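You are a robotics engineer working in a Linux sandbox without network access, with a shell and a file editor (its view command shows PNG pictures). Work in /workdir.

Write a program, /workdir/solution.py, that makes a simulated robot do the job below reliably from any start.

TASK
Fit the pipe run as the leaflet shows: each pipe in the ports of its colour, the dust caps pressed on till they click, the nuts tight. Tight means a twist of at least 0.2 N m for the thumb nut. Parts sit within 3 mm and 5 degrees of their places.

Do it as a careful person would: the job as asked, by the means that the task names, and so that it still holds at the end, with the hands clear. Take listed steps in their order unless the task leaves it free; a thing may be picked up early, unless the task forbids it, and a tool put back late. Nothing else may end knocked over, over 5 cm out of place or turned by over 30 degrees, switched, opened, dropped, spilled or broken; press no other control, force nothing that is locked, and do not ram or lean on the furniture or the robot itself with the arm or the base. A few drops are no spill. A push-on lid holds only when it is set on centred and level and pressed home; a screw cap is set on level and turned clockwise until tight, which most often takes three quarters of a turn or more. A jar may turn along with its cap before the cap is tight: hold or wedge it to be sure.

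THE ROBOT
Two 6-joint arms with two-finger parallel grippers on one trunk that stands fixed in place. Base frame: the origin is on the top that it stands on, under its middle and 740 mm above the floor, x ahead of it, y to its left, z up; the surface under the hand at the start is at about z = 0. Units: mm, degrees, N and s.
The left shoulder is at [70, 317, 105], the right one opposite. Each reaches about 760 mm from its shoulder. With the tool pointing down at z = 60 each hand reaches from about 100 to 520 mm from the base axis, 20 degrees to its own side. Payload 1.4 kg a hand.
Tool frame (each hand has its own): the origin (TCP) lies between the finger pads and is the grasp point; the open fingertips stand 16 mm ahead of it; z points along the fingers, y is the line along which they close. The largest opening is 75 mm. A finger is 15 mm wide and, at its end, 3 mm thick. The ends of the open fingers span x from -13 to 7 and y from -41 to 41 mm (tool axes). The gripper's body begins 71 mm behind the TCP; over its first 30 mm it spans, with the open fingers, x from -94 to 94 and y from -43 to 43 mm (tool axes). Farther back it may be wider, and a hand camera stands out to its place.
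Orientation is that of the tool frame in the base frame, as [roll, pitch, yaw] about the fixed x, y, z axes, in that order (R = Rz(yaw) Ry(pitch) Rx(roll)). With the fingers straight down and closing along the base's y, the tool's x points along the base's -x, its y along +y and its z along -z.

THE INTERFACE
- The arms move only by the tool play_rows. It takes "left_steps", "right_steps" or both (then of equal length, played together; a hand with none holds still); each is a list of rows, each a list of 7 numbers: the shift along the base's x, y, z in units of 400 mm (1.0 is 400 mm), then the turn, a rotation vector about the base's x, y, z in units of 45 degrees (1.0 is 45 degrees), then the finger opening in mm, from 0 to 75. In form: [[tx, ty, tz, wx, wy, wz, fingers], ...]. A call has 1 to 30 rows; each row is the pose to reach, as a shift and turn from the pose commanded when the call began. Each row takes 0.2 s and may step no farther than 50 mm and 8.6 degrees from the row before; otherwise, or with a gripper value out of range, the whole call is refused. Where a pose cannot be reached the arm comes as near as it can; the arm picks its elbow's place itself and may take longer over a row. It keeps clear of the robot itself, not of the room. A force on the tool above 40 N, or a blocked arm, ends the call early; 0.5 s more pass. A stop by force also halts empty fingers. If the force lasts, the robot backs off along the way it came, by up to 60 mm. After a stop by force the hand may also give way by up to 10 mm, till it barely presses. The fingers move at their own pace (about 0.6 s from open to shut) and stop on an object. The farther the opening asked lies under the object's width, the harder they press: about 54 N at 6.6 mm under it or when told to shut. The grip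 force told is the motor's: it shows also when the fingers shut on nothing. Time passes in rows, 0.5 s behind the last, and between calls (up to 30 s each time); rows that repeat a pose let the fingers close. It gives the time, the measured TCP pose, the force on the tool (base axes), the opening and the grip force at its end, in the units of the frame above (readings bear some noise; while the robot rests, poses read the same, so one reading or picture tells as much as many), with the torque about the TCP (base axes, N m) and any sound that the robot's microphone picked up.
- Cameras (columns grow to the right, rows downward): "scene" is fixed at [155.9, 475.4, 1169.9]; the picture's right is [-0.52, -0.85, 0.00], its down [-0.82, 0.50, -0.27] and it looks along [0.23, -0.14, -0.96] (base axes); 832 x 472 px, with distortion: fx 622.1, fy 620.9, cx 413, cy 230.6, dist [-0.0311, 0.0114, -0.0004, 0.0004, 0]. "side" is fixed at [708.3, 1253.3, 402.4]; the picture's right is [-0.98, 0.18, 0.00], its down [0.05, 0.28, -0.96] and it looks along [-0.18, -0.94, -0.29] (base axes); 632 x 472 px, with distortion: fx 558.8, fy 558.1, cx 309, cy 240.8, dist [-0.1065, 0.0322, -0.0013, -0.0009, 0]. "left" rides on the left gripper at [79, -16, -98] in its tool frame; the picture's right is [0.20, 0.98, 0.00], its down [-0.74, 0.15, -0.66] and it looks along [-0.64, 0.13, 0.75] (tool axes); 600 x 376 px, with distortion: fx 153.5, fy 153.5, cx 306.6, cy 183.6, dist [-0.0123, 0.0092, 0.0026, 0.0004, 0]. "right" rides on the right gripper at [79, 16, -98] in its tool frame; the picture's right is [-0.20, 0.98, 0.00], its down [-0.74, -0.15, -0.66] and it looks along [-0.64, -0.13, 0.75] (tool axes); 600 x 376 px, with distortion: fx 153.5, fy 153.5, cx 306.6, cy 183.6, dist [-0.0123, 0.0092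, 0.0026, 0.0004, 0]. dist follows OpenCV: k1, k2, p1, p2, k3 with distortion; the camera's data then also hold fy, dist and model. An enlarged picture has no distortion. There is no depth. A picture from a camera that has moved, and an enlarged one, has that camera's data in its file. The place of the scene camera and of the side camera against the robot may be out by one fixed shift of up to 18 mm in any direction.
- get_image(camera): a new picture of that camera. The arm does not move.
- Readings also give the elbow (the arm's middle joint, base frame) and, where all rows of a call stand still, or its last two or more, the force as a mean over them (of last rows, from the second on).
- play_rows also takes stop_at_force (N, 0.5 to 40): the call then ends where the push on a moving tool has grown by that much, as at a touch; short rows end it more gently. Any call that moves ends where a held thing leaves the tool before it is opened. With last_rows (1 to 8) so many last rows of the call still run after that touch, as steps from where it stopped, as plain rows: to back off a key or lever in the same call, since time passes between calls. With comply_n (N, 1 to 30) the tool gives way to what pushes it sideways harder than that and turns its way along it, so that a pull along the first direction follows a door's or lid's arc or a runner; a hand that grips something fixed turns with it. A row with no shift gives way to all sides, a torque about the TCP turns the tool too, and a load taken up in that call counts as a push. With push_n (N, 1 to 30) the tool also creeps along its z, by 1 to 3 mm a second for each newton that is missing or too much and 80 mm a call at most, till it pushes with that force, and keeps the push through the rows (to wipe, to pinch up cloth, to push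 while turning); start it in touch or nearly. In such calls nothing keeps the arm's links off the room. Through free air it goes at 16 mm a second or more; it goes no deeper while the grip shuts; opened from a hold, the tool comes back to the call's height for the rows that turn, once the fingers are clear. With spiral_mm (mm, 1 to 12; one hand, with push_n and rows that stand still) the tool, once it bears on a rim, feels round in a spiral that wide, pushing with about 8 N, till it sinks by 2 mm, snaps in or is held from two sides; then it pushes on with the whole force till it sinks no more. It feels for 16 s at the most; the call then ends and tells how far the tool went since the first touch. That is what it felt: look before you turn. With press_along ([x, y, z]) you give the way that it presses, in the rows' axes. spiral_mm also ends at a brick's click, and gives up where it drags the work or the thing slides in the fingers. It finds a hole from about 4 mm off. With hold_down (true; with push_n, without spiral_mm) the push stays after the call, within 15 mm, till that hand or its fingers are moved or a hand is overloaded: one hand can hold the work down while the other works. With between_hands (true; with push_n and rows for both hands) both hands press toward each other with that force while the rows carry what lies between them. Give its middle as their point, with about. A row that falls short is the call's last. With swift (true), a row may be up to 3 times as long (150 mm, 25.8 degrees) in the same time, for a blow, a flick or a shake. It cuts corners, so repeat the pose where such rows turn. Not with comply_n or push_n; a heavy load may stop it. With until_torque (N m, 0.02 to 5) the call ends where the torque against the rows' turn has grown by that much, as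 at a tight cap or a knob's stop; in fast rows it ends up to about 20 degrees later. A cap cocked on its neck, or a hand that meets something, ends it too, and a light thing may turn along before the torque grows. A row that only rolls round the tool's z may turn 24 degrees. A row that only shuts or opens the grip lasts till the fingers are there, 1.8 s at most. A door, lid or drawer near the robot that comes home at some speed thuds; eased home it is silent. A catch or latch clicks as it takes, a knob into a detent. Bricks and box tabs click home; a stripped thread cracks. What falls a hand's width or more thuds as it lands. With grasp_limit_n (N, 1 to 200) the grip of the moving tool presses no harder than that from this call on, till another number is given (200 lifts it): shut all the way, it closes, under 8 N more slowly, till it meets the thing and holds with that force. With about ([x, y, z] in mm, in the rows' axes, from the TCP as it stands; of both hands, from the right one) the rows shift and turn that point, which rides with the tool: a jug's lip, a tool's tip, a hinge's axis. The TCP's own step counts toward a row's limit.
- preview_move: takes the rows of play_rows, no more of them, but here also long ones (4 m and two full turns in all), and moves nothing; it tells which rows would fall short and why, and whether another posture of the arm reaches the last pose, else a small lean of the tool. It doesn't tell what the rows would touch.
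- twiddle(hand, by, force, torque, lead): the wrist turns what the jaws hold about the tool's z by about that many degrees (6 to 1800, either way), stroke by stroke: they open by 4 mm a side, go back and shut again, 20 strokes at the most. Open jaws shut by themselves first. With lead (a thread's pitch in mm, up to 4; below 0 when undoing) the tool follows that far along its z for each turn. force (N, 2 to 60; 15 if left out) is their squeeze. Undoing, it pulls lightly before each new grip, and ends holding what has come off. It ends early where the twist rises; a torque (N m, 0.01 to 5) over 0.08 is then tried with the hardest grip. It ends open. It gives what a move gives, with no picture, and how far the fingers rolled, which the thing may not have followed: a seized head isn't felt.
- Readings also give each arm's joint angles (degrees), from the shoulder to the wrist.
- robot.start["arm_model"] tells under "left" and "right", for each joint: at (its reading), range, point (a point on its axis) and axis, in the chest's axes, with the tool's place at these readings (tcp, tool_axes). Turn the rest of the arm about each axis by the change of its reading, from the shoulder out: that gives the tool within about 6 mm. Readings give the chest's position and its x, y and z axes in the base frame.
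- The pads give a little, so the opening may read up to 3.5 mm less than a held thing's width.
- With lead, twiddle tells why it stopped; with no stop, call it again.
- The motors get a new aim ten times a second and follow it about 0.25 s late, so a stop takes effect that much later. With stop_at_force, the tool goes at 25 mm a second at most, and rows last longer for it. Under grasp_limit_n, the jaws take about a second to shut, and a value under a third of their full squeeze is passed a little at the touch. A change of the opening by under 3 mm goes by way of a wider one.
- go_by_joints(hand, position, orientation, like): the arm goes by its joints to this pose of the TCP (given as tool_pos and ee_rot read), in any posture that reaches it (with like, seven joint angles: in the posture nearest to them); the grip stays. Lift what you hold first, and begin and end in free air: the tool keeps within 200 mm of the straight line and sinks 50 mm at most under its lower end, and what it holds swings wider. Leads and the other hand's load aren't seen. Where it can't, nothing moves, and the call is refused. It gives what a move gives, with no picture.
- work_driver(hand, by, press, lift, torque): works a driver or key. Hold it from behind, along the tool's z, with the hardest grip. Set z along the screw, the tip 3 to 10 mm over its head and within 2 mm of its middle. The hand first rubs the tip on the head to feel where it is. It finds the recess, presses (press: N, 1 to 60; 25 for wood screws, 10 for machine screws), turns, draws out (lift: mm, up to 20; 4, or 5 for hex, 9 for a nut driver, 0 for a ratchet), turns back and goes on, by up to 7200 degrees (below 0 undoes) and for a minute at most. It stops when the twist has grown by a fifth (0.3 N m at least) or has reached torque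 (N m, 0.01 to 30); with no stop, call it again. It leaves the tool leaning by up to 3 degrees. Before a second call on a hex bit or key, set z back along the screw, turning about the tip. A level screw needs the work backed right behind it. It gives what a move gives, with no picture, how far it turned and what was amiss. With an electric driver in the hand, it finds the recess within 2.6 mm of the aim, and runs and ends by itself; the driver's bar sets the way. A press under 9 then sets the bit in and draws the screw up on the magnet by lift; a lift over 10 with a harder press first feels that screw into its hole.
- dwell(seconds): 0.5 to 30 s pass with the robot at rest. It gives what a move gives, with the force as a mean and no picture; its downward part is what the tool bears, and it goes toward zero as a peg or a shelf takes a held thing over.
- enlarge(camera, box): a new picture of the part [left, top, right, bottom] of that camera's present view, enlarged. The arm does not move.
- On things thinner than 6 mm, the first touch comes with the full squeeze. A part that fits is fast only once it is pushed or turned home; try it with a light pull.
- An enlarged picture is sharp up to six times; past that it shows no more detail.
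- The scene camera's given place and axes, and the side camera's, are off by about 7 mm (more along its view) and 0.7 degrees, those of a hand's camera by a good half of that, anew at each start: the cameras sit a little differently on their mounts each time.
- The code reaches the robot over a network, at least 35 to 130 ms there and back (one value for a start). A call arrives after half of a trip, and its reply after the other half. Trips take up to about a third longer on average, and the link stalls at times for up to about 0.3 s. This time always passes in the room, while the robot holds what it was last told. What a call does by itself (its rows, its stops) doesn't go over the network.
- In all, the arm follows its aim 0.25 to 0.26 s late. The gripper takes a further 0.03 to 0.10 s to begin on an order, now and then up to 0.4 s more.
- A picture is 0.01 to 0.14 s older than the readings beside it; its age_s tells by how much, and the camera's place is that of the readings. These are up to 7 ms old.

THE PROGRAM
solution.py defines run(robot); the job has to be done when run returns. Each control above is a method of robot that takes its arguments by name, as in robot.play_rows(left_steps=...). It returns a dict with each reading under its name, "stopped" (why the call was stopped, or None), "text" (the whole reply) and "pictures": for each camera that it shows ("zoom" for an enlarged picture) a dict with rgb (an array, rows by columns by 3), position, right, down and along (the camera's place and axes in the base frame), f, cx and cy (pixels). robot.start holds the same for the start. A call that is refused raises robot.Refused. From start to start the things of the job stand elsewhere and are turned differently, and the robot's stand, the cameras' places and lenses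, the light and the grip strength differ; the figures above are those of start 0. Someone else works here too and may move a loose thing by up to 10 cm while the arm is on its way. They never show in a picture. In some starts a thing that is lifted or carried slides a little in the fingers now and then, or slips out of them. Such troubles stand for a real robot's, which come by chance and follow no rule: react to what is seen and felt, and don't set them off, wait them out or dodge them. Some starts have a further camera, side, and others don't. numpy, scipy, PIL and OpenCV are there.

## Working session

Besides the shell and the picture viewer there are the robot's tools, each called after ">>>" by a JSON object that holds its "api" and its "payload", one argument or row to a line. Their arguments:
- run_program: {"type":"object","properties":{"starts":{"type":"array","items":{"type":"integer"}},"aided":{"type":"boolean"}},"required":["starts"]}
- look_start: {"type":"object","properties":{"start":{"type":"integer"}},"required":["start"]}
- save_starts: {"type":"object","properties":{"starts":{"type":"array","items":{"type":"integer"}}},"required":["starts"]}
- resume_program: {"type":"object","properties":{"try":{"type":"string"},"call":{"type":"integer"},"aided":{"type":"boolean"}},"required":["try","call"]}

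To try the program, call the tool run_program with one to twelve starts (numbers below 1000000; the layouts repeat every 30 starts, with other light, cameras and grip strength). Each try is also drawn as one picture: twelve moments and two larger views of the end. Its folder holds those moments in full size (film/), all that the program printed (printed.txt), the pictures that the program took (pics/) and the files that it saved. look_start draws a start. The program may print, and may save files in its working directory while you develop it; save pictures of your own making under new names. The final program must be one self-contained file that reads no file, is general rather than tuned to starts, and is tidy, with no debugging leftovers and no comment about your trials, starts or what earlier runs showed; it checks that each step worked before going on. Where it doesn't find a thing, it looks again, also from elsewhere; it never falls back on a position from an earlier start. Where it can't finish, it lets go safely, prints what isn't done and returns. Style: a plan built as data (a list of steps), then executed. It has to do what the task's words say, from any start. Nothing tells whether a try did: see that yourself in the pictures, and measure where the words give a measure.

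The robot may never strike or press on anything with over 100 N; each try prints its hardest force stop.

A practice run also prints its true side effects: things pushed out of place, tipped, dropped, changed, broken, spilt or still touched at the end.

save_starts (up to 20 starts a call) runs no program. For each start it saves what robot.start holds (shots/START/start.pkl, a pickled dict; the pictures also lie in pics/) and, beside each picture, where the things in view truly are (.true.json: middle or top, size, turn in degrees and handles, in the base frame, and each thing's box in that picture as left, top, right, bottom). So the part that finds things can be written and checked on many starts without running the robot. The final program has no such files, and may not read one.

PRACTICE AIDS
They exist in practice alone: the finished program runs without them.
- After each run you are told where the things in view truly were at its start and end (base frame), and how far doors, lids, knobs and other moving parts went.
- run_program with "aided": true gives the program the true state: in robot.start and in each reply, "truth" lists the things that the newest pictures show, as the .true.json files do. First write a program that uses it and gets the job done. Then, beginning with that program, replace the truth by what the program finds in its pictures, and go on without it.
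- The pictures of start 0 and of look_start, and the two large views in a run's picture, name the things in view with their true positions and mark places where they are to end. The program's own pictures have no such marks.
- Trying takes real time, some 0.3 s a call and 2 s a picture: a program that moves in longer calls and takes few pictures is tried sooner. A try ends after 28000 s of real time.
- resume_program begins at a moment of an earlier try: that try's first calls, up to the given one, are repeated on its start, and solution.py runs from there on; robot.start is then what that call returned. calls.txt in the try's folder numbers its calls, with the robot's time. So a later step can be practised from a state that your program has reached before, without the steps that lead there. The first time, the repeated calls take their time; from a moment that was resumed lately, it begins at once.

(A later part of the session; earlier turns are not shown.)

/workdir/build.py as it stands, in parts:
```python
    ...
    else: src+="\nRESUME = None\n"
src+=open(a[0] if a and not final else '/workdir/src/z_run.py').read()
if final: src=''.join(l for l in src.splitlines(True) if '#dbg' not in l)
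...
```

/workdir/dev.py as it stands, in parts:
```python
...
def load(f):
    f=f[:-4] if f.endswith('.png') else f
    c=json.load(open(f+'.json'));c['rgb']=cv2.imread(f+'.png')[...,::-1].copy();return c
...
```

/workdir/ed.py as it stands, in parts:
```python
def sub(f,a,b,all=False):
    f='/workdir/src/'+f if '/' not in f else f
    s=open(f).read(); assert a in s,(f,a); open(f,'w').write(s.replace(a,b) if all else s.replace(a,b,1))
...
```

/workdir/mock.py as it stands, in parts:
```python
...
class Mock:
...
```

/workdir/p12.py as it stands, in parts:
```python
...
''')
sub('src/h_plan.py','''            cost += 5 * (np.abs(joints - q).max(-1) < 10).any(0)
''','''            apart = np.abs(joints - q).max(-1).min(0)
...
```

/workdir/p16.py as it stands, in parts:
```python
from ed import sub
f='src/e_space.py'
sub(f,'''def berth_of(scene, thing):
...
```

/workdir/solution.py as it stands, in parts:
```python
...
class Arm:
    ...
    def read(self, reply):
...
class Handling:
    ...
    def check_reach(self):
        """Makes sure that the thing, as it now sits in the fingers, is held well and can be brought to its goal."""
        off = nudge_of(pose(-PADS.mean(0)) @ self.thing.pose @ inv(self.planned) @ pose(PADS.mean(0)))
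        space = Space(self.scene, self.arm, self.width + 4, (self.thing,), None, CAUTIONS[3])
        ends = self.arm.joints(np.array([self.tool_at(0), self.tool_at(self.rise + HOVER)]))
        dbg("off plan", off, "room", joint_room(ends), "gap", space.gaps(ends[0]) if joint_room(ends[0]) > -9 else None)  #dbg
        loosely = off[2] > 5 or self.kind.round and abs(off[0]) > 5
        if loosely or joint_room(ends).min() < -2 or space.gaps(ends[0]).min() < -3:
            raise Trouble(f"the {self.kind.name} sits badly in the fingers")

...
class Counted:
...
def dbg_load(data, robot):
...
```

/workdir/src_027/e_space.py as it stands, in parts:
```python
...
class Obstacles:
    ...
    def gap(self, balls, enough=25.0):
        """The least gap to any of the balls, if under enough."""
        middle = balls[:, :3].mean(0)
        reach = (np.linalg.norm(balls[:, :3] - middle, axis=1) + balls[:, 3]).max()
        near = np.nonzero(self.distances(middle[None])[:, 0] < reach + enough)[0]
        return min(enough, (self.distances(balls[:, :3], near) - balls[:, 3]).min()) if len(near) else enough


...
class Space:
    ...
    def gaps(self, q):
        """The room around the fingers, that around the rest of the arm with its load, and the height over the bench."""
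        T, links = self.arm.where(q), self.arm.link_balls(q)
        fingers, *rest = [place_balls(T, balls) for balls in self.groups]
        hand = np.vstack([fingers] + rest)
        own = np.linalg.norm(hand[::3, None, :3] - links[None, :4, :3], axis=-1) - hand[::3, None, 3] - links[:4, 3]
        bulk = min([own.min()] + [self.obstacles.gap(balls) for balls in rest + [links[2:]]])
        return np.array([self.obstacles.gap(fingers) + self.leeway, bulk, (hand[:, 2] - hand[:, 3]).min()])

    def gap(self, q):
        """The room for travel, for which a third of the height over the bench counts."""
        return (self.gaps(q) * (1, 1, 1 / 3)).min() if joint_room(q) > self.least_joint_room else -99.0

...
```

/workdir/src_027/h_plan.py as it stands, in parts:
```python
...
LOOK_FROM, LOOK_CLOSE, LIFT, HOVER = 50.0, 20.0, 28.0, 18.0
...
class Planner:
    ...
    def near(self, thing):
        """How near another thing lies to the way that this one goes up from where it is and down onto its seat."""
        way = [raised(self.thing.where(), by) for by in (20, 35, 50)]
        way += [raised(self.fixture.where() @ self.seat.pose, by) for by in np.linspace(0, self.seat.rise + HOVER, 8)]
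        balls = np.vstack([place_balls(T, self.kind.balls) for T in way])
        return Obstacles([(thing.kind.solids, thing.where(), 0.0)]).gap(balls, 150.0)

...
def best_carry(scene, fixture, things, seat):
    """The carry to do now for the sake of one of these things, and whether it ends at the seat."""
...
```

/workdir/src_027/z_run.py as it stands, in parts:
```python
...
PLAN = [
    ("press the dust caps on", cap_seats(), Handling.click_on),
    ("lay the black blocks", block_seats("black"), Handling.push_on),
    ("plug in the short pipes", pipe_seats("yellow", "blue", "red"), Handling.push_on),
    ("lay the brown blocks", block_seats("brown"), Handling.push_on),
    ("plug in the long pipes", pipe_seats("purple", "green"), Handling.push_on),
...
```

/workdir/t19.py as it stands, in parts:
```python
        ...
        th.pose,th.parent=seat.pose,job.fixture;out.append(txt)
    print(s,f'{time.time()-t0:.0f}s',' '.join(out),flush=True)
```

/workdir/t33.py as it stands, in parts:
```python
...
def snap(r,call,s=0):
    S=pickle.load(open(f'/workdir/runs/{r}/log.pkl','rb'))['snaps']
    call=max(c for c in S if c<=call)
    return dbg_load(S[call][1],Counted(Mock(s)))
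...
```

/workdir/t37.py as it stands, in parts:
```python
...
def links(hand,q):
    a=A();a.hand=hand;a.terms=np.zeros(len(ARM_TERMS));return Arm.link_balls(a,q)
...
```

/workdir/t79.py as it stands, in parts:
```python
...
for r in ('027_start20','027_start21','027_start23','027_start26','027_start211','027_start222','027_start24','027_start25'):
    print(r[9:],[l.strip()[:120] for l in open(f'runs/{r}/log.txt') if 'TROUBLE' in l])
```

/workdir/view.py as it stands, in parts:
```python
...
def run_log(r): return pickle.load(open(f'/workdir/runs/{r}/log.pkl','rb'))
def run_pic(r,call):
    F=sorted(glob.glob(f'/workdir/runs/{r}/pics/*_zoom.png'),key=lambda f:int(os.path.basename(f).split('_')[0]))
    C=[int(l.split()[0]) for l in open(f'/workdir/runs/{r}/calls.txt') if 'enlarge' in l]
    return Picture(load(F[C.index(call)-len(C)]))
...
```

```bash
cd /workdir; python3 - <<'E'
from PIL import Image
ims=[Image.open(f'runs/027_start27/pics/{n}_scene.png').crop((230,160,530,380)).resize((600,440),Image.LANCZOS) for n in (707,804,854)]
W=Image.new('RGB',(1800,440+376))
for k,i in enumerate(ims): W.paste(i,(600*k,0))
from view import *
N=run_log('027_start27')['notes']
cs=[n['pics'][0] for n in N if 733<n['call']<748 and n['kind']=='red pipe'];print(cs)
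for k,c in enumerate([cs[0],cs[-2],cs[-1]]): W.paste(Image.fromarray(run_pic('027_start27',c).rgb),(600*k,440))
W.save('v/a.png')
E
sed -n 570,580p runs/027_start27/log.txt | cut -c1-160; sed -n 593,602p runs/027_start27/log.txt | cut -c1-160;  sed -n '345,440p' src/i_skills.py | grep -v "#dbg"
```

```text
[738, 740, 745]
[733 1088s] carry red pipe left 1 [-145.   -0.   -0.] [-73.5    7.    -9.99] from [248. 351.  18.] to [ 75. 594.   9.] tilt 133.00
[738 1105s] correct l red pipe pic [738] ok sup 0.61 n 104 moved [ 0.5 -0.2  2.7  0.2  0.3  0.4] at [248. 349.  16.]
[740 1107s] correct l red pipe pic [740] ok sup 0.60 n 108 moved [ 0.9 -0.5  0.4 -0.9  0.2  0.3] at [249. 350.  16.]
[741 1109s] grasp miss [-0.19  2.09  1.25] push 1.20
[742 1110s] grasp miss [ 0.13 -0.12  0.23] push 1.96
[743 1111s] closed 11.10 59.20 off [ 0.15  0.    0.19 -0.44  0.07  0.  ]
[745 1113s] hold across 2.50 sup 0.65 [-0.72  1.59 -1.34 -0.07 -0.02  0.56] SLID
[745 1113s] correct l red pipe pic [745] ok sup 0.66 n 78 moved [ 0.1  0.1 -0.1  0.   0.1  0.2] at [250. 351.  46.]
[746 1119s] STOPPED stopped in row 19 (left hand): the held thing left the tool; the commanded pose is now the measured one [1.5 1.3 0.1] 0.20 []
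[747 1119s] anchor None [ 0.   -0.17 -0.01  0.82  0.   -1.06]
[747 1119s] TROUBLE Slipped the left arm was stopped: stopped in row 19 (left hand): the held thing left the tool; the commanded pose is now the measured one
[783 1185s] carry red pipe left 1 [-154.25   -3.59   16.21] [ -1.87   5.62 -12.06] from [200. 349.  37.] to [ 75. 594.   9.] tilt 133.00
[787 1207s] correct l red pipe pic [787] ok sup 0.67 n 179 moved [ 1.9 -0.1  2.  -1.3  0.9  1. ] at [201. 348.  35.]
[789 1209s] correct l red pipe pic [789] ok sup 0.62 n 181 moved [ 0.1  0.1  0.2 -0.4 -0.   0.2] at [201. 348.  35.]
[790 1211s] grasp miss [0.09 1.72 0.65] push -0.21
[791 1212s] closed 10.40 58.60 off [-0.09 -0.    1.15  0.06  0.18 -0.  ]
[793 1214s] hold across 1.44 sup 0.66 [-0.7   0.59 -1.37  0.01 -0.33  0.12] 
[793 1214s] correct l red pipe pic [793] ok sup 0.64 n 158 moved [-0.4  0.3 -1.  -0.  -0.2  0.3] at [203. 350.  62.]
[795 1220s] STOPPED stopped in row 11 (left hand): the held thing left the tool; the commanded pose is now the measured one [ 0.  -0.4 -0.1] 0.00 []
[796 1220s] anchor None [ 0.   -0.   -0.02  0.82 -0.17 -0.61]
[796 1220s] TROUBLE Slipped the left arm was stopped: stopped in row 11 (left hand): the held thing left the tool; the commanded pose is now the measured one
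            if arm.twist() > TIGHT or arm.twist() < 0.25 * twist:
                break
        return arm.twist() > 0.85 * TIGHT

    def turn_along(self, path):
        """Turns the nut through these readings with a light grip, and tells whether it has grown stiff."""
        try:
            self.arm.follow(list(path), SLOW + 4, 8.0)
        except Slipped:
            return True
        return self.arm.twist() > STIFF

    def take_up_stroke(self):
        """Brings the open fingers of the arm that turns it best around the nut. Gives the stroke in the base plate's frame."""
        nut, opening = self.thing, self.kind.width + 2 * SIDE_ROOM
        middle = self.fixture.where() @ raised(self.goal, THREAD_LENGTH / 2)
        self.arm.draw_back(LIFT)
        strokes = {arm: best_stroke(Space(self.scene, arm, opening, (nut,)), self.kind, middle) for arm in self.scene.arms}
        self.arm = arm = max(strokes, key=lambda each: strokes[each][1] * (1.5 if each is self.arm else 1.0))
        if strokes[arm][0] is None:
            raise Trouble("no room to turn the thumb nut")
        stroke = inv(self.fixture.where()) @ strokes[arm][0]
        arm.set_grip(opening)
        self.lookout.travel(arm, arm.joints(backed(self.fixture.where() @ stroke[0], LIFT)))
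        self.sight_fixture(self.kind.around(nut.where(), 70))
        self.scene.put(nut, raised(self.goal, THREAD_LENGTH), self.fixture, spread_of(0.4, 0.4, 3, 0.3, 0.3, 0.3))
        self.lookout.correct(arm, nut, self.lookout.snap(arm, nut), 0.35)
        self.reach(self.fixture.where() @ stroke[0])
        return stroke

    def tighten(self):
        """Runs the nut down stroke by stroke with a grip that slips before it can do harm, and then twists it tight."""
        stroke, arm = self.take_up_stroke(), self.arm
        back, forth = (arm.joints(raised(self.fixture.where() @ stroke, by)) for by in (0.0, -1.0))
        turns, stiff = 0.0, False

        def step_reached():
            return int(np.abs(back - arm.q).max(1).argmin())
        while turns < THREAD_LENGTH / THREAD_PITCH + 4:
            if (stiff or turns > THREAD_LENGTH / THREAD_PITCH + 1) and self.holds_twist():
                return
            arm.set_grip(self.kind.width - 3.5)
            if not self.holding():
                raise Lost("the thumb nut is not on its stud")
            rest = forth[min(step_reached() + 1, len(forth) - 1):]
            stiff = any(self.turn_along(piece) for piece in np.array_split(rest, 1 if turns < 4.3 else (len(rest) + 8) // 9))
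            turns += max(1, step_reached()) * STROKE_STEP / 360
            arm.set_grip(self.kind.width + 2 * SIDE_ROOM)
            arm.follow(list(back[max(0, step_reached() - 1)::-1]), SLOW + 4, 8.0)
        raise Trouble("the thumb nut does not come tight")

    def screw_on(self, seat):
        self.enter(seat, self.catch_thread)
        for _ in range(3):
            self.let_go(THREAD_LENGTH)
            tight = False
            try:
                self.tighten()
                tight = True
                self.let_go()
                if self.gap_to_seat() < 3:
                    return
            except Trouble as trouble:
                if tight and isinstance(trouble, Lost):
                    return
                if isinstance(trouble, Lost):
                    raise
                self.arm.bad_postures.append(self.arm.q)
        raise Trouble("the thumb nut does not go down tight")

    def set_down(self, upright):
        """Lowers the thing onto the bench, where it is to stand upright or else to tip over as it will."""
        arm, thing, kind = self.arm, self.thing, self.kind
        self.check_hold()
        self.lookout.travel(arm, arm.joints(self.tool_at(LIFT)))
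        self.check_hold()
        arm.glide(self.tool_at(LIFT - 10), self.tool_at(5), stride=CREEP)
        self.sink(-12, self.misses()[:, :2], 2.5)
        T = thing.where()
        arm.bear(0)
        T = flat_pose(*T[:2, 3], kind.stand, yaw_of(T)) if upright else T
        self.scene.put(thing, T, None, resting_spread(kind, T, 3, 1))
        arm.set_grip(self.width + 2 * (SIDE_ROOM if upright else LET_GO))
        arm.draw_back(LOOK_FROM)

    def put_aside(self):
        """Takes the held thing off its guides, if it is on them, and sets it down on a free spot."""
        self.withdraw(HOVER)
        self.check_hold()
        self.goal, self.rise = inv(self.fixture.where()) @ spot_for_held(self.scene, self.fixture, self.thing, self.width), 0.0
        self.set_down(False)
```

View /workdir/v/a.png

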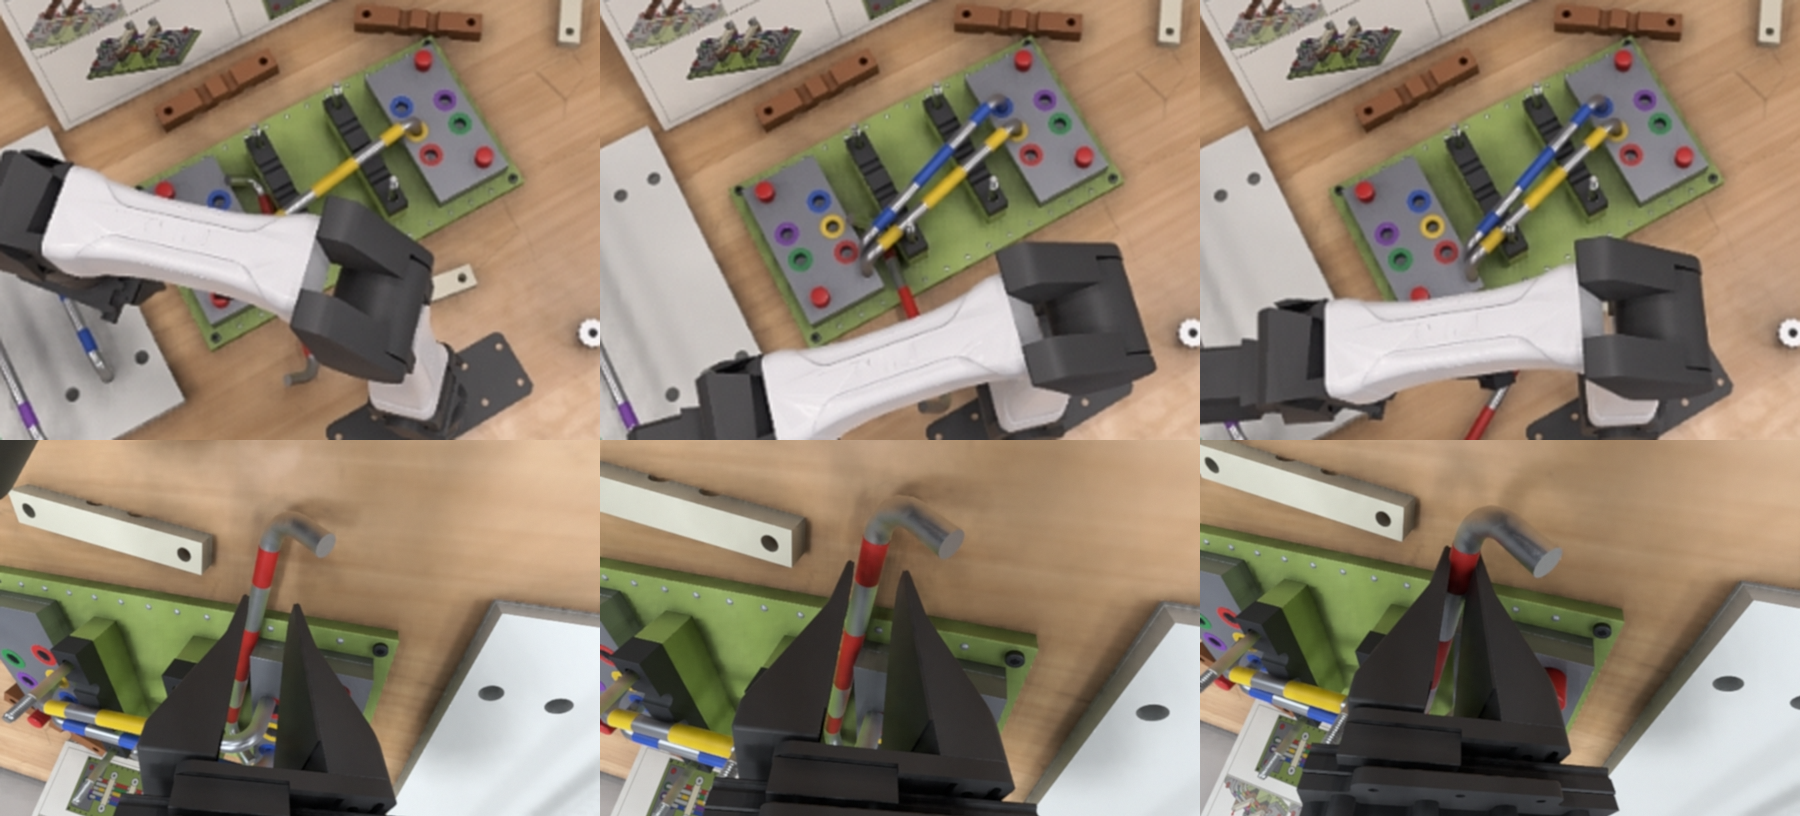

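```bash
cd /workdir; cat > p18.py <<'E'
from ed import sub
sub('src/h_plan.py','''        """How near another thing lies to the way that this one goes up from where it is and down onto its seat."""
''','''        """How near another thing lies to the way that this one goes up and comes down, or to being trapped under its seat."""
''')
sub('src/h_plan.py',"for by in np.linspace(0, self.seat.rise + HOVER, 8)]","for by in np.r_[-40:0:8, np.linspace(0, self.seat.rise + HOVER, 8)]]")
sub('src/e_space.py',"bulk = min([own.min()] + [self.obstacles.gap(balls) for balls in rest + [links[2:]]])",
"bulk = min([own.min(), (links[4:, 2] - links[4:, 3]).min()] + [self.obstacles.gap(balls) for balls in rest + [links[2:]]])")
E
python3 p18.py; python3 build.py final; python3 lint.py solution.py; cat > t80.py <<'E'
from t33 import *
import time
exec(open('src/z_run.py').read())
seats=[seat for _,ss,_ in PLAN for seat in ss]
for a in sys.argv[1:]:
    r,c=a.split(':');S=pickle.load(open(f'/workdir/runs/{r}/log.pkl','rb'))['snaps']
    for call,(label,data) in S.items():
        k=int(label.split()[0])
        if k in eval(c):
            job=dbg_load(data,Counted(Mock(1)));seat=seats[k];t0=time.time()
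            L=[p for p in job.parts if p.kind is seat.kind and p.parent is None and p in job.scene.things]
            try: cy,final=best_carry(job.scene,job.fixture,L,seat);new=f'{cy.thing.kind.name} {cy.arm.hand} {cy.cost:.1f} {final}'
            except Exception as e: new=repr(e)
            old=[l.strip() for l in open(f'runs/{r}/log.txt') if ' plan ' in l and 'off plan' not in l and int(l[1:].split()[0])>=call][0]
            print(r[9:],label,'|',old.split('direct')[1],'|',new,f'{time.time()-t0:.0f}s',flush=True)
E
(timeout 200 python3 t80.py "027_start27:(4,6)" "027_start21:(4,5,6,7,8)" "027_start23:(4,5,6,7)" "027_start25:(4,6,7,8)" > /tmp/a.txt 2>&1 &); timeout 200 python3 t80.py "027_start29:(0,4,5,6,7)" "027_start24:(4,6)" "027_start20:(0,4,6,9,11,15)" "027_start222:(4,6)" "027_start211:(4,6)"; sleep 15; cat /tmp/a.txt
```

```text
2661 lines
unused global run
unused local outline eye
undefined []
long lines [(682, 134), (747, 134), (792, 140), (795, 137), (816, 133), (842, 137), (844, 134), (862, 140), (872, 140), (1071, 139), (1257, 143), (1409, 134), (1510, 133), (1529, 133), (1571, 139), (1577, 137), (1742, 135), (1830, 133), (1835, 140), (1869, 133), (1991, 133), (2046, 134), (2173, 134)]
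2661 lines
29 0 dust cap |  left inf first (yellow pipe right 9.13) | yellow pipe right 9.1 False 8s
29 4 black block |  left 3.40 first None | black block left 3.4 True 1s
29 5 black block |  right 6.17 first None | black block right 6.2 True 0s
29 6 yellow pipe |  right 3.96 first None | yellow pipe right 4.0 True 0s
29 7 blue pipe |  left 2.74 first None | blue pipe left 2.7 True 0s
24 4 black block |  left 2.97 first None | black block left 3.0 True 1s
24 6 yellow pipe |  left 4.00 first None | yellow pipe left 4.0 True 1s
20 0 dust cap |  left 5.60 first None | dust cap left 5.6 True 6s
20 4 black block |  left 3.52 first None | black block left 3.5 True 1s
20 6 yellow pipe |  left 2.31 first None | yellow pipe left 2.3 True 1s
20 9 brown block |  left 2.66 first None | brown block left 2.7 True 0s
20 11 purple pipe |  left 1.60 first None | purple pipe left 1.6 True 0s
20 15 thumb nut |  left 5.02 first None | thumb nut left 5.0 True 4s
222 4 black block |  left 6.09 first None | black block left 6.1 True 0s
222 6 yellow pipe |  left 3.16 first None | yellow pipe left 3.2 True 0s
211 4 black block |  left 2.63 first None | black block left 2.6 True 0s
211 6 yellow pipe |  left 3.21 first None | yellow pipe left 3.2 True 0s
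27 4 black block |  left 3.23 first None | black block left 3.2 True 0s
27 6 yellow pipe |  left 11.84 first None | red pipe left 14.2 False 5s
21 4 black block |  left 3.84 first None | black block left 3.8 True 1s
21 5 black block |  right 5.55 first None | black block right 5.6 True 0s
21 6 yellow pipe |  left 2.37 first None | yellow pipe left 2.4 True 1s
21 7 blue pipe |  left 3.72 first None | blue pipe left 3.7 True 0s
21 8 red pipe |  left inf first (red pipe left 77.20) | red pipe left 77.2 False 5s
23 4 black block |  left 3.25 first None | black block left 3.3 True 0s
23 5 black block |  left 5.63 first None | black block left 5.6 True 0s
23 6 yellow pipe |  left inf first None | yellow pipe left 82.6 False 4s
23 7 blue pipe |  left 3.18 first None | blue pipe left 3.2 True 0s
25 4 black block |  left 2.44 first None | black block left 2.4 True 0s
25 6 yellow pipe |  left 3.03 first None | yellow pipe left 3.0 True 0s
25 7 blue pipe |  left 2.24 first None | blue pipe left 2.2 True 1s
25 8 red pipe |  left 3.95 first None | red pipe left 3.9 True 0s
```

```bash
cd /workdir && wc -l solution.py && python3 -m py_compile solution.py && echo ok && grep -c dbg solution.py; md5sum solution.py
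```

```text
2661 solution.py
ok
0
c0e230c521ffac444f5c451124c2f813  solution.py
```

>>> {"api": "run_program", "payload": {
  "starts": [327,320,323,325,328,333,336,339,344,349],
  "aided": false
}}

```text
start 327: the program ran to its end; ended at 2010 s after 1185 calls; force stops 0; side effects: none; picture: runs/028_start327/film.png
truly, at the start (base frame, mm): red banded pipe middle [308.0, 370.0, 25.0], turned -173.0 degrees; yellow banded pipe middle [462.0, 711.0, 23.0], turned -7.0 degrees; blue banded pipe middle [342.0, 558.0, 27.0], turned 0.0 degrees; green banded pipe middle [342.0, 669.0, 39.0], turned 0.0 degrees; purple banded pipe middle [342.0, 632.0, 39.0], turned 0.0 degrees; black clamp block middle [232.0, -12.0, 9.0], turned -111.0 degrees; black clamp block middle [610.0, -107.0, 9.0], turned 179.0 degrees; brown clamp block middle [421.0, 106.0, 12.0], turned -34.0 degrees; brown clamp block middle [456.0, 330.0, 12.0], turned -179.0 degrees; cream clamp block middle [163.0, 265.0, 8.0], turned 172.0 degrees; cream clamp block middle [378.0, -63.0, 8.0], turned 54.0 degrees; thumb nut middle [474.0, -62.0, 10.0], turned 62.0 degrees; thumb nut middle [109.0, -18.0, 10.0], turned -13.0 degrees; thumb nut middle [410.0, -212.0, 10.0], turned -74.0 degrees; thumb nut middle [45.0, 127.0, 10.0], turned 51.0 degrees; dust cap middle [214.0, 86.0, 9.0], turned -143.0 degrees
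truly, at the end (base frame, mm): red banded pipe middle [277.0, 280.0, 43.0], turned 90.0 degrees; yellow banded pipe middle [307.0, 281.0, 43.0], turned -90.0 degrees; blue banded pipe middle [337.0, 280.0, 43.0], turned -90.0 degrees; green banded pipe middle [292.0, 280.0, 55.0], turned -90.0 degrees; purple banded pipe middle [322.0, 280.0, 55.0], turned -90.0 degrees; black clamp block middle [308.0, 325.0, 49.0], turned -90.0 degrees; black clamp block middle [307.0, 234.0, 49.0], turned 90.0 degrees; brown clamp block middle [308.0, 235.0, 70.0], turned -90.0 degrees; brown clamp block middle [308.0, 325.0, 70.0], turned 90.0 degrees; cream clamp block middle [307.0, 236.0, 90.0], turned -90.0 degrees; cream clamp block middle [307.0, 325.0, 90.0], turned 90.0 degrees; thumb nut middle [251.0, 325.0, 108.0], turned 87.0 degrees; thumb nut middle [363.0, 235.0, 108.0], turned 35.0 degrees; thumb nut middle [251.0, 235.0, 108.0], turned -17.0 degrees; thumb nut middle [363.0, 325.0, 108.0], turned 90.0 degrees; dust cap middle [368.0, 428.0, 43.0], turned -24.0 degrees
The pipe run is fitted.

start 320: the program ran to its end; ended at 2231 s after 1313 calls; force stops 0; side effects: none; picture: runs/028_start320/film.png
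truly, at the start (base frame, mm): red banded pipe middle [342.0, 395.0, 27.0], turned 0.0 degrees; yellow banded pipe middle [342.0, 321.0, 27.0], turned 0.0 degrees; blue banded pipe middle [388.0, 535.0, 23.0], turned -21.0 degrees; green banded pipe middle [342.0, 469.0, 39.0], turned 0.0 degrees; purple banded pipe middle [342.0, 432.0, 39.0], turned 0.0 degrees; black clamp block middle [166.0, -120.0, 9.0], turned -94.0 degrees; black clamp block middle [434.0, -104.0, 9.0], turned 157.0 degrees; brown clamp block middle [115.0, 72.0, 12.0], turned -141.0 degrees; brown clamp block middle [493.0, -243.0, 12.0], turned -87.0 degrees; cream clamp block middle [162.0, -192.0, 8.0], turned 97.0 degrees; cream clamp block middle [505.0, -466.0, 8.0], turned -16.0 degrees; thumb nut middle [265.0, -328.0, 10.0], turned 139.0 degrees; thumb nut middle [381.0, -265.0, 10.0], turned 144.0 degrees; thumb nut middle [452.0, 56.0, 10.0], turned -93.0 degrees; dust cap middle [294.0, -194.0, 9.0], turned 52.0 degrees; dust cap middle [289.0, -126.0, 9.0], turned 164.0 degrees
truly, at the end (base frame, mm): red banded pipe middle [277.0, 80.0, 43.0], turned -90.0 degrees; yellow banded pipe middle [307.0, 79.0, 43.0], turned -90.0 degrees; blue banded pipe middle [337.0, 80.0, 43.0], turned -90.0 degrees; green banded pipe middle [292.0, 81.0, 55.0], turned -90.0 degrees; purple banded pipe middle [322.0, 79.0, 55.0], turned -90.0 degrees; black clamp block middle [307.0, 126.0, 49.0], turned -90.0 degrees; black clamp block middle [307.0, 34.0, 49.0], turned 90.0 degrees; brown clamp block middle [307.0, 125.0, 70.0], turned -90.0 degrees; brown clamp block middle [307.0, 35.0, 70.0], turned -90.0 degrees; cream clamp block middle [307.0, 124.0, 90.0], turned -90.0 degrees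; cream clamp block middle [306.0, 34.0, 90.0], turned 90.0 degrees; thumb nut middle [251.0, 35.0, 108.0], turned -36.0 degrees; thumb nut middle [363.0, 35.0, 108.0], turned -158.0 degrees; thumb nut middle [251.0, 125.0, 108.0], turned -162.0 degrees; thumb nut middle [363.0, 125.0, 108.0], turned -46.0 degrees; dust cap middle [246.0, -68.0, 43.0], turned 80.0 degrees
The pipe run is fitted.

start 323: the program ran to its end; ended at 5077 s after 2759 calls; force stops 0; side effects: none; picture: runs/028_start323/film.png
truly, at the start (base frame, mm): red banded pipe middle [342.0, 595.0, 27.0], turned 0.0 degrees; yellow banded pipe middle [212.0, 483.0, 15.0], turned -175.0 degrees; blue banded pipe middle [427.0, 341.0, 23.0], turned 81.0 degrees; green banded pipe middle [342.0, 669.0, 39.0], turned 0.0 degrees; purple banded pipe middle [342.0, 632.0, 39.0], turned 0.0 degrees; black clamp block middle [253.0, 62.0, 9.0], turned -86.0 degrees; black clamp block middle [473.0, 36.0, 9.0], turned -94.0 degrees; brown clamp block middle [164.0, -21.0, 12.0], turned -103.0 degrees; brown clamp block middle [417.0, -18.0, 12.0], turned -93.0 degrees; cream clamp block middle [217.0, -237.0, 8.0], turned -132.0 degrees; cream clamp block middle [443.0, -88.0, 8.0], turned 90.0 degrees; thumb nut middle [265.0, -68.0, 10.0], turned -97.0 degrees; thumb nut middle [36.0, 143.0, 10.0], turned -175.0 degrees; thumb nut middle [507.0, -203.0, 10.0], turned 23.0 degrees; thumb nut middle [220.0, -153.0, 10.0], turned -82.0 degrees; dust cap middle [77.0, -150.0, 9.0], turned -129.0 degrees
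truly, at the end (base frame, mm): red banded pipe middle [277.0, 280.0, 43.0], turned 90.0 degrees; yellow banded pipe middle [307.0, 280.0, 43.0], turned 90.0 degrees; blue banded pipe middle [337.0, 279.0, 43.0], turned 90.0 degrees; green banded pipe middle [292.0, 281.0, 55.0], turned -90.0 degrees; purple banded pipe middle [322.0, 280.0, 55.0], turned -90.0 degrees; black clamp block middle [308.0, 325.0, 49.0], turned -90.0 degrees; black clamp block middle [308.0, 235.0, 49.0], turned -90.0 degrees; brown clamp block middle [308.0, 325.0, 70.0], turned -90.0 degrees; brown clamp block middle [307.0, 236.0, 70.0], turned -90.0 degrees; cream clamp block middle [306.0, 235.0, 90.0], turned -90.0 degrees; cream clamp block middle [307.0, 325.0, 90.0], turned 90.0 degrees; thumb nut middle [363.0, 325.0, 108.0], turned -60.0 degrees; thumb nut middle [363.0, 235.0, 108.0], turned -49.0 degrees; thumb nut middle [251.0, 325.0, 108.0], turned -139.0 degrees; thumb nut middle [379.0, -235.0, 14.0], turned 16.0 degrees; dust cap middle [246.0, 428.0, 43.0], turned 0.0 degrees
Stopped, since no thumb nut was found.
Not done: tighten the thumb nuts.

start 325: the program ran to its end; ended at 2046 s after 1201 calls; force stops 0; side effects: none; picture: runs/028_start325/film.png
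truly, at the start (base frame, mm): red banded pipe middle [242.0, 677.0, 23.0], turned 24.0 degrees; yellow banded pipe middle [412.0, 250.0, 23.0], turned 89.0 degrees; blue banded pipe middle [260.0, 380.0, 23.0], turned -172.0 degrees; green banded pipe middle [342.0, 569.0, 39.0], turned 0.0 degrees; purple banded pipe middle [342.0, 532.0, 39.0], turned 0.0 degrees; black clamp block middle [135.0, 113.0, 9.0], turned 93.0 degrees; black clamp block middle [340.0, -79.0, 9.0], turned 68.0 degrees; brown clamp block middle [171.0, -64.0, 12.0], turned -66.0 degrees; brown clamp block middle [503.0, -155.0, 12.0], turned 112.0 degrees; cream clamp block middle [200.0, -182.0, 8.0], turned -152.0 degrees; cream clamp block middle [630.0, -235.0, 8.0], turned -9.0 degrees; thumb nut middle [285.0, -196.0, 10.0], turned 142.0 degrees; thumb nut middle [393.0, -193.0, 10.0], turned -12.0 degrees; thumb nut middle [203.0, -339.0, 10.0], turned 110.0 degrees; thumb nut middle [426.0, -303.0, 10.0], turned 31.0 degrees; dust cap middle [551.0, -87.0, 9.0], turned 109.0 degrees
truly, at the end (base frame, mm): red banded pipe middle [278.0, 180.0, 43.0], turned -90.0 degrees; yellow banded pipe middle [308.0, 180.0, 43.0], turned -90.0 degrees; blue banded pipe middle [338.0, 180.0, 43.0], turned 90.0 degrees; green banded pipe middle [293.0, 180.0, 55.0], turned -90.0 degrees; purple banded pipe middle [323.0, 180.0, 55.0], turned -90.0 degrees; black clamp block middle [308.0, 225.0, 49.0], turned 90.0 degrees; black clamp block middle [308.0, 136.0, 49.0], turned 90.0 degrees; brown clamp block middle [308.0, 226.0, 70.0], turned 90.0 degrees; brown clamp block middle [308.0, 135.0, 70.0], turned 89.0 degrees; cream clamp block middle [308.0, 225.0, 90.0], turned -90.0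 degrees; cream clamp block middle [308.0, 136.0, 90.0], turned -90.0 degrees; thumb nut middle [363.0, 225.0, 108.0], turned -155.0 degrees; thumb nut middle [363.0, 135.0, 108.0], turned 24.0 degrees; thumb nut middle [251.0, 135.0, 108.0], turned -145.0 degrees; thumb nut middle [251.0, 225.0, 108.0], turned 94.0 degrees; dust cap middle [246.0, 32.0, 43.0], turned 89.0 degrees
The pipe run is fitted.

start 328: the program ran to its end; ended at 2412 s after 1384 calls; force stops 0; side effects: none; picture: runs/028_start328/film.png
truly, at the start (base frame, mm): red banded pipe middle [663.0, 391.0, 27.0], turned -45.0 degrees; yellow banded pipe middle [351.0, 373.0, 23.0], turned -99.0 degrees; blue banded pipe middle [636.0, 365.0, 27.0], turned -45.0 degrees; green banded pipe middle [715.0, 443.0, 39.0], turned -45.0 degrees; purple banded pipe middle [689.0, 417.0, 39.0], turned -45.0 degrees; black clamp block middle [191.0, 207.0, 9.0], turned -69.0 degrees; black clamp block middle [336.0, -50.0, 9.0], turned -135.0 degrees; brown clamp block middle [214.0, -75.0, 12.0], turned 136.0 degrees; brown clamp block middle [372.0, -193.0, 12.0], turned -171.0 degrees; cream clamp block middle [-1.0, -111.0, 8.0], turned -52.0 degrees; cream clamp block middle [232.0, -260.0, 8.0], turned 10.0 degrees; thumb nut middle [242.0, -136.0, 10.0], turned -23.0 degrees; thumb nut middle [435.0, 54.0, 10.0], turned 113.0 degrees; thumb nut middle [67.0, -135.0, 10.0], turned 94.0 degrees; thumb nut middle [284.0, -87.0, 10.0], turned -17.0 degrees; dust cap middle [215.0, -15.0, 9.0], turned -38.0 degrees
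truly, at the end (base frame, mm): red banded pipe middle [394.0, 215.0, 43.0], turned -135.0 degrees; yellow banded pipe middle [415.0, 193.0, 43.0], turned -135.0 degrees; blue banded pipe middle [436.0, 172.0, 43.0], turned 45.0 degrees; green banded pipe middle [404.0, 203.0, 55.0], turned -135.0 degrees; purple banded pipe middle [426.0, 183.0, 55.0], turned 45.0 degrees; black clamp block middle [383.0, 161.0, 49.0], turned -135.0 degrees; black clamp block middle [446.0, 224.0, 49.0], turned -135.0 degrees; brown clamp block middle [447.0, 224.0, 70.0], turned -135.0 degrees; brown clamp block middle [383.0, 160.0, 70.0], turned -135.0 degrees; cream clamp block middle [383.0, 162.0, 90.0], turned -135.0 degrees; cream clamp block middle [447.0, 225.0, 90.0], turned 45.0 degrees; thumb nut middle [423.0, 122.0, 108.0], turned -2.0 degrees; thumb nut middle [407.0, 264.0, 108.0], turned 125.0 degrees; thumb nut middle [344.0, 201.0, 108.0], turned -164.0 degrees; thumb nut middle [486.0, 185.0, 108.0], turned -1.0 degrees; dust cap middle [267.0, 132.0, 43.0], turned 98.0 degrees
The pipe run is fitted.

start 333: the program ran to its end; ended at 2026 s after 1208 calls; force stops 0; side effects: none; picture: runs/028_start333/film.png
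truly, at the start (base frame, mm): red banded pipe middle [429.0, 243.0, 23.0], turned 163.0 degrees; yellow banded pipe middle [257.0, -54.0, 25.0], turned -156.0 degrees; blue banded pipe middle [342.0, 58.0, 27.0], turned 0.0 degrees; green banded pipe middle [342.0, 169.0, 39.0], turned 0.0 degrees; purple banded pipe middle [342.0, 132.0, 39.0], turned 0.0 degrees; black clamp block middle [261.0, -469.0, 9.0], turned -110.0 degrees; black clamp block middle [320.0, -590.0, 9.0], turned 180.0 degrees; brown clamp block middle [101.0, -427.0, 12.0], turned -104.0 degrees; brown clamp block middle [450.0, -532.0, 12.0], turned -94.0 degrees; cream clamp block middle [143.0, -569.0, 8.0], turned 20.0 degrees; cream clamp block middle [507.0, -653.0, 8.0], turned -149.0 degrees; thumb nut middle [414.0, -707.0, 10.0], turned 152.0 degrees; thumb nut middle [342.0, -706.0, 10.0], turned 92.0 degrees; thumb nut middle [182.0, -286.0, 10.0], turned -157.0 degrees; thumb nut middle [422.0, -400.0, 10.0], turned -28.0 degrees; dust cap middle [152.0, -674.0, 9.0], turned 24.0 degrees
truly, at the end (base frame, mm): red banded pipe middle [277.0, -219.0, 43.0], turned 90.0 degrees; yellow banded pipe middle [307.0, -219.0, 43.0], turned -90.0 degrees; blue banded pipe middle [337.0, -220.0, 43.0], turned -90.0 degrees; green banded pipe middle [292.0, -219.0, 55.0], turned -90.0 degrees; purple banded pipe middle [322.0, -220.0, 55.0], turned -90.0 degrees; black clamp block middle [307.0, -175.0, 49.0], turned -90.0 degrees; black clamp block middle [308.0, -265.0, 49.0], turned -90.0 degrees; brown clamp block middle [307.0, -265.0, 70.0], turned -90.0 degrees; brown clamp block middle [307.0, -175.0, 70.0], turned -90.0 degrees; cream clamp block middle [307.0, -176.0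, 90.0], turned 90.0 degrees; cream clamp block middle [306.0, -265.0, 90.0], turned -90.0 degrees; thumb nut middle [251.0, -175.0, 108.0], turned -135.0 degrees; thumb nut middle [363.0, -265.0, 108.0], turned 148.0 degrees; thumb nut middle [251.0, -265.0, 108.0], turned -93.0 degrees; thumb nut middle [363.0, -175.0, 108.0], turned -10.0 degrees; dust cap middle [246.0, -72.0, 43.0], turned 153.0 degrees
The pipe run is fitted.

start 336: the program ran to its end; ended at 2275 s after 1283 calls; force stops 0; side effects: none; picture: runs/028_start336/film.png
truly, at the start (base frame, mm): red banded pipe middle [342.0, 445.0, 27.0], turned 0.0 degrees; yellow banded pipe middle [323.0, 621.0, 23.0], turned 159.0 degrees; blue banded pipe middle [280.0, 315.0, 23.0], turned -178.0 degrees; green banded pipe middle [342.0, 519.0, 39.0], turned 0.0 degrees; purple banded pipe middle [342.0, 482.0, 39.0], turned 0.0 degrees; black clamp block middle [265.0, -93.0, 9.0], turned -85.0 degrees; black clamp block middle [434.0, -109.0, 9.0], turned -91.0 degrees; brown clamp block middle [355.0, -412.0, 12.0], turned -113.0 degrees; brown clamp block middle [455.0, -157.0, 12.0], turned 87.0 degrees; cream clamp block middle [261.0, -190.0, 8.0], turned 79.0 degrees; cream clamp block middle [529.0, -209.0, 8.0], turned -91.0 degrees; thumb nut middle [165.0, -36.0, 10.0], turned -35.0 degrees; thumb nut middle [380.0, -286.0, 10.0], turned 28.0 degrees; thumb nut middle [634.0, -202.0, 10.0], turned 5.0 degrees; thumb nut middle [57.0, -160.0, 10.0], turned -105.0 degrees; dust cap middle [503.0, -273.0, 9.0], turned -122.0 degrees
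truly, at the end (base frame, mm): red banded pipe middle [277.0, 131.0, 43.0], turned -90.0 degrees; yellow banded pipe middle [307.0, 131.0, 43.0], turned -90.0 degrees; blue banded pipe middle [337.0, 130.0, 43.0], turned 90.0 degrees; green banded pipe middle [292.0, 130.0, 55.0], turned -90.0 degrees; purple banded pipe middle [322.0, 130.0, 55.0], turned -90.0 degrees; black clamp block middle [307.0, 175.0, 49.0], turned -90.0 degrees; black clamp block middle [307.0, 84.0, 49.0], turned -90.0 degrees; brown clamp block middle [308.0, 84.0, 70.0], turned -90.0 degrees; brown clamp block middle [308.0, 176.0, 70.0], turned 90.0 degrees; cream clamp block middle [307.0, 176.0, 90.0], turned 90.0 degrees; cream clamp block middle [308.0, 84.0, 90.0], turned -90.0 degrees; thumb nut middle [363.0, 175.0, 108.0], turned -10.0 degrees; thumb nut middle [363.0, 85.0, 108.0], turned 76.0 degrees; thumb nut middle [251.0, 175.0, 108.0], turned 49.0 degrees; thumb nut middle [251.0, 85.0, 108.0], turned -35.0 degrees; dust cap middle [246.0, -18.0, 43.0], turned 30.0 degrees
The pipe run is fitted.

start 339: the program ran to its end; ended at 1943 s after 1143 calls; force stops 0; side effects: none; picture: runs/028_start339/film.png
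truly, at the start (base frame, mm): red banded pipe middle [248.0, 618.0, 23.0], turned -159.0 degrees; yellow banded pipe middle [342.0, 371.0, 27.0], turned 0.0 degrees; blue banded pipe middle [330.0, 269.0, 25.0], turned 148.0 degrees; green banded pipe middle [342.0, 519.0, 39.0], turned 0.0 degrees; purple banded pipe middle [342.0, 482.0, 39.0], turned 0.0 degrees; black clamp block middle [424.0, -410.0, 9.0], turned 116.0 degrees; black clamp block middle [470.0, -109.0, 9.0], turned 88.0 degrees; brown clamp block middle [249.0, -378.0, 12.0], turned 1.0 degrees; brown clamp block middle [589.0, -217.0, 12.0], turned -90.0 degrees; cream clamp block middle [125.0, 0.0, 8.0], turned -13.0 degrees; cream clamp block middle [310.0, -167.0, 8.0], turned 120.0 degrees; thumb nut middle [451.0, -301.0, 10.0], turned -65.0 degrees; thumb nut middle [195.0, 109.0, 10.0], turned 67.0 degrees; thumb nut middle [444.0, -47.0, 10.0], turned -66.0 degrees; thumb nut middle [346.0, -67.0, 10.0], turned -50.0 degrees; dust cap middle [337.0, -288.0, 9.0], turned -2.0 degrees
truly, at the end (base frame, mm): red banded pipe middle [277.0, 130.0, 43.0], turned 90.0 degrees; yellow banded pipe middle [307.0, 130.0, 43.0], turned -90.0 degrees; blue banded pipe middle [337.0, 130.0, 43.0], turned 90.0 degrees; green banded pipe middle [292.0, 130.0, 55.0], turned -90.0 degrees; purple banded pipe middle [322.0, 130.0, 55.0], turned -90.0 degrees; black clamp block middle [308.0, 84.0, 49.0], turned 90.0 degrees; black clamp block middle [308.0, 176.0, 49.0], turned 90.0 degrees; brown clamp block middle [307.0, 175.0, 70.0], turned 90.0 degrees; brown clamp block middle [308.0, 85.0, 70.0], turned -90.0 degrees; cream clamp block middle [307.0, 175.0, 90.0], turned 90.0 degrees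; cream clamp block middle [307.0, 85.0, 90.0], turned 90.0 degrees; thumb nut middle [251.0, 85.0, 108.0], turned -21.0 degrees; thumb nut middle [363.0, 175.0, 108.0], turned -56.0 degrees; thumb nut middle [251.0, 175.0, 108.0], turned -89.0 degrees; thumb nut middle [363.0, 85.0, 108.0], turned -5.0 degrees; dust cap middle [246.0, -18.0, 43.0], turned 46.0 degrees
The pipe run is fitted.

start 344: the program ran to its end; ended at 2144 s after 1219 calls; force stops 0; side effects: none; picture: runs/028_start344/film.png
truly, at the start (base frame, mm): red banded pipe middle [342.0, 195.0, 27.0], turned 0.0 degrees; yellow banded pipe middle [342.0, 121.0, 27.0], turned 0.0 degrees; blue banded pipe middle [344.0, 52.0, 25.0], turned 172.0 degrees; green banded pipe middle [342.0, 269.0, 39.0], turned 0.0 degrees; purple banded pipe middle [342.0, 232.0, 39.0], turned 0.0 degrees; black clamp block middle [162.0, -306.0, 9.0], turned -161.0 degrees; black clamp block middle [440.0, -124.0, 9.0], turned -22.0 degrees; brown clamp block middle [257.0, -402.0, 12.0], turned -90.0 degrees; brown clamp block middle [425.0, -348.0, 12.0], turned -2.0 degrees; cream clamp block middle [228.0, -468.0, 8.0], turned -92.0 degrees; cream clamp block middle [448.0, -610.0, 8.0], turned -83.0 degrees; thumb nut middle [311.0, -548.0, 10.0], turned 161.0 degrees; thumb nut middle [451.0, -222.0, 10.0], turned -1.0 degrees; thumb nut middle [110.0, -447.0, 10.0], turned -17.0 degrees; thumb nut middle [417.0, -525.0, 10.0], turned 28.0 degrees; dust cap middle [123.0, -533.0, 9.0], turned 83.0 degrees
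truly, at the end (base frame, mm): red banded pipe middle [277.0, -120.0, 43.0], turned -90.0 degrees; yellow banded pipe middle [307.0, -120.0, 43.0], turned -90.0 degrees; blue banded pipe middle [337.0, -120.0, 43.0], turned 90.0 degrees; green banded pipe middle [292.0, -120.0, 55.0], turned -90.0 degrees; purple banded pipe middle [322.0, -119.0, 55.0], turned -90.0 degrees; black clamp block middle [308.0, -165.0, 49.0], turned -90.0 degrees; black clamp block middle [308.0, -76.0, 49.0], turned -90.0 degrees; brown clamp block middle [307.0, -75.0, 70.0], turned -90.0 degrees; brown clamp block middle [307.0, -165.0, 70.0], turned 90.0 degrees; cream clamp block middle [306.0, -76.0, 90.0], turned -90.0 degrees; cream clamp block middle [307.0, -166.0, 90.0], turned -90.0 degrees; thumb nut middle [363.0, -75.0, 108.0], turned -141.0 degrees; thumb nut middle [251.0, -75.0, 108.0], turned -38.0 degrees; thumb nut middle [251.0, -165.0, 108.0], turned 56.0 degrees; thumb nut middle [363.0, -165.0, 108.0], turned 66.0 degrees; dust cap middle [368.0, 28.0, 43.0], turned -145.0 degrees
The pipe run is fitted.

start 349: the program ran to its end; ended at 2303 s after 1268 calls; force stops 0; side effects: none; picture: runs/028_start349/film.png
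truly, at the start (base frame, mm): red banded pipe middle [342.0, 395.0, 27.0], turned 0.0 degrees; yellow banded pipe middle [342.0, 321.0, 27.0], turned 0.0 degrees; blue banded pipe middle [342.0, 358.0, 27.0], turned 0.0 degrees; green banded pipe middle [342.0, 469.0, 39.0], turned 0.0 degrees; purple banded pipe middle [342.0, 432.0, 39.0], turned 0.0 degrees; black clamp block middle [426.0, 2.0, 9.0], turned -1.0 degrees; black clamp block middle [545.0, -305.0, 9.0], turned -119.0 degrees; brown clamp block middle [149.0, -61.0, 12.0], turned -40.0 degrees; brown clamp block middle [492.0, -180.0, 12.0], turned -95.0 degrees; cream clamp block middle [212.0, -192.0, 8.0], turned -47.0 degrees; cream clamp block middle [422.0, -500.0, 8.0], turned -58.0 degrees; thumb nut middle [104.0, -154.0, 10.0], turned -16.0 degrees; thumb nut middle [164.0, -388.0, 10.0], turned -77.0 degrees; thumb nut middle [527.0, -416.0, 10.0], turned -52.0 degrees; thumb nut middle [243.0, -278.0, 10.0], turned 9.0 degrees; dust cap middle [382.0, -300.0, 9.0], turned 21.0 degrees
truly, at the end (base frame, mm): red banded pipe middle [277.0, 80.0, 43.0], turned -90.0 degrees; yellow banded pipe middle [307.0, 80.0, 43.0], turned -90.0 degrees; blue banded pipe middle [337.0, 80.0, 43.0], turned -90.0 degrees; green banded pipe middle [292.0, 80.0, 55.0], turned -90.0 degrees; purple banded pipe middle [323.0, 80.0, 55.0], turned -90.0 degrees; black clamp block middle [307.0, 126.0, 49.0], turned 90.0 degrees; black clamp block middle [307.0, 35.0, 49.0], turned -90.0 degrees; brown clamp block middle [308.0, 126.0, 70.0], turned 90.0 degrees; brown clamp block middle [308.0, 34.0, 70.0], turned -90.0 degrees; cream clamp block middle [307.0, 35.0, 90.0], turned 90.0 degrees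; cream clamp block middle [307.0, 125.0, 90.0], turned -91.0 degrees; thumb nut middle [363.0, 125.0, 108.0], turned 28.0 degrees; thumb nut middle [251.0, 35.0, 108.0], turned 38.0 degrees; thumb nut middle [251.0, 125.0, 108.0], turned 12.0 degrees; thumb nut middle [363.0, 35.0, 108.0], turned 61.0 degrees; dust cap middle [368.0, -68.0, 43.0], turned -9.0 degrees
The pipe run is fitted.
```

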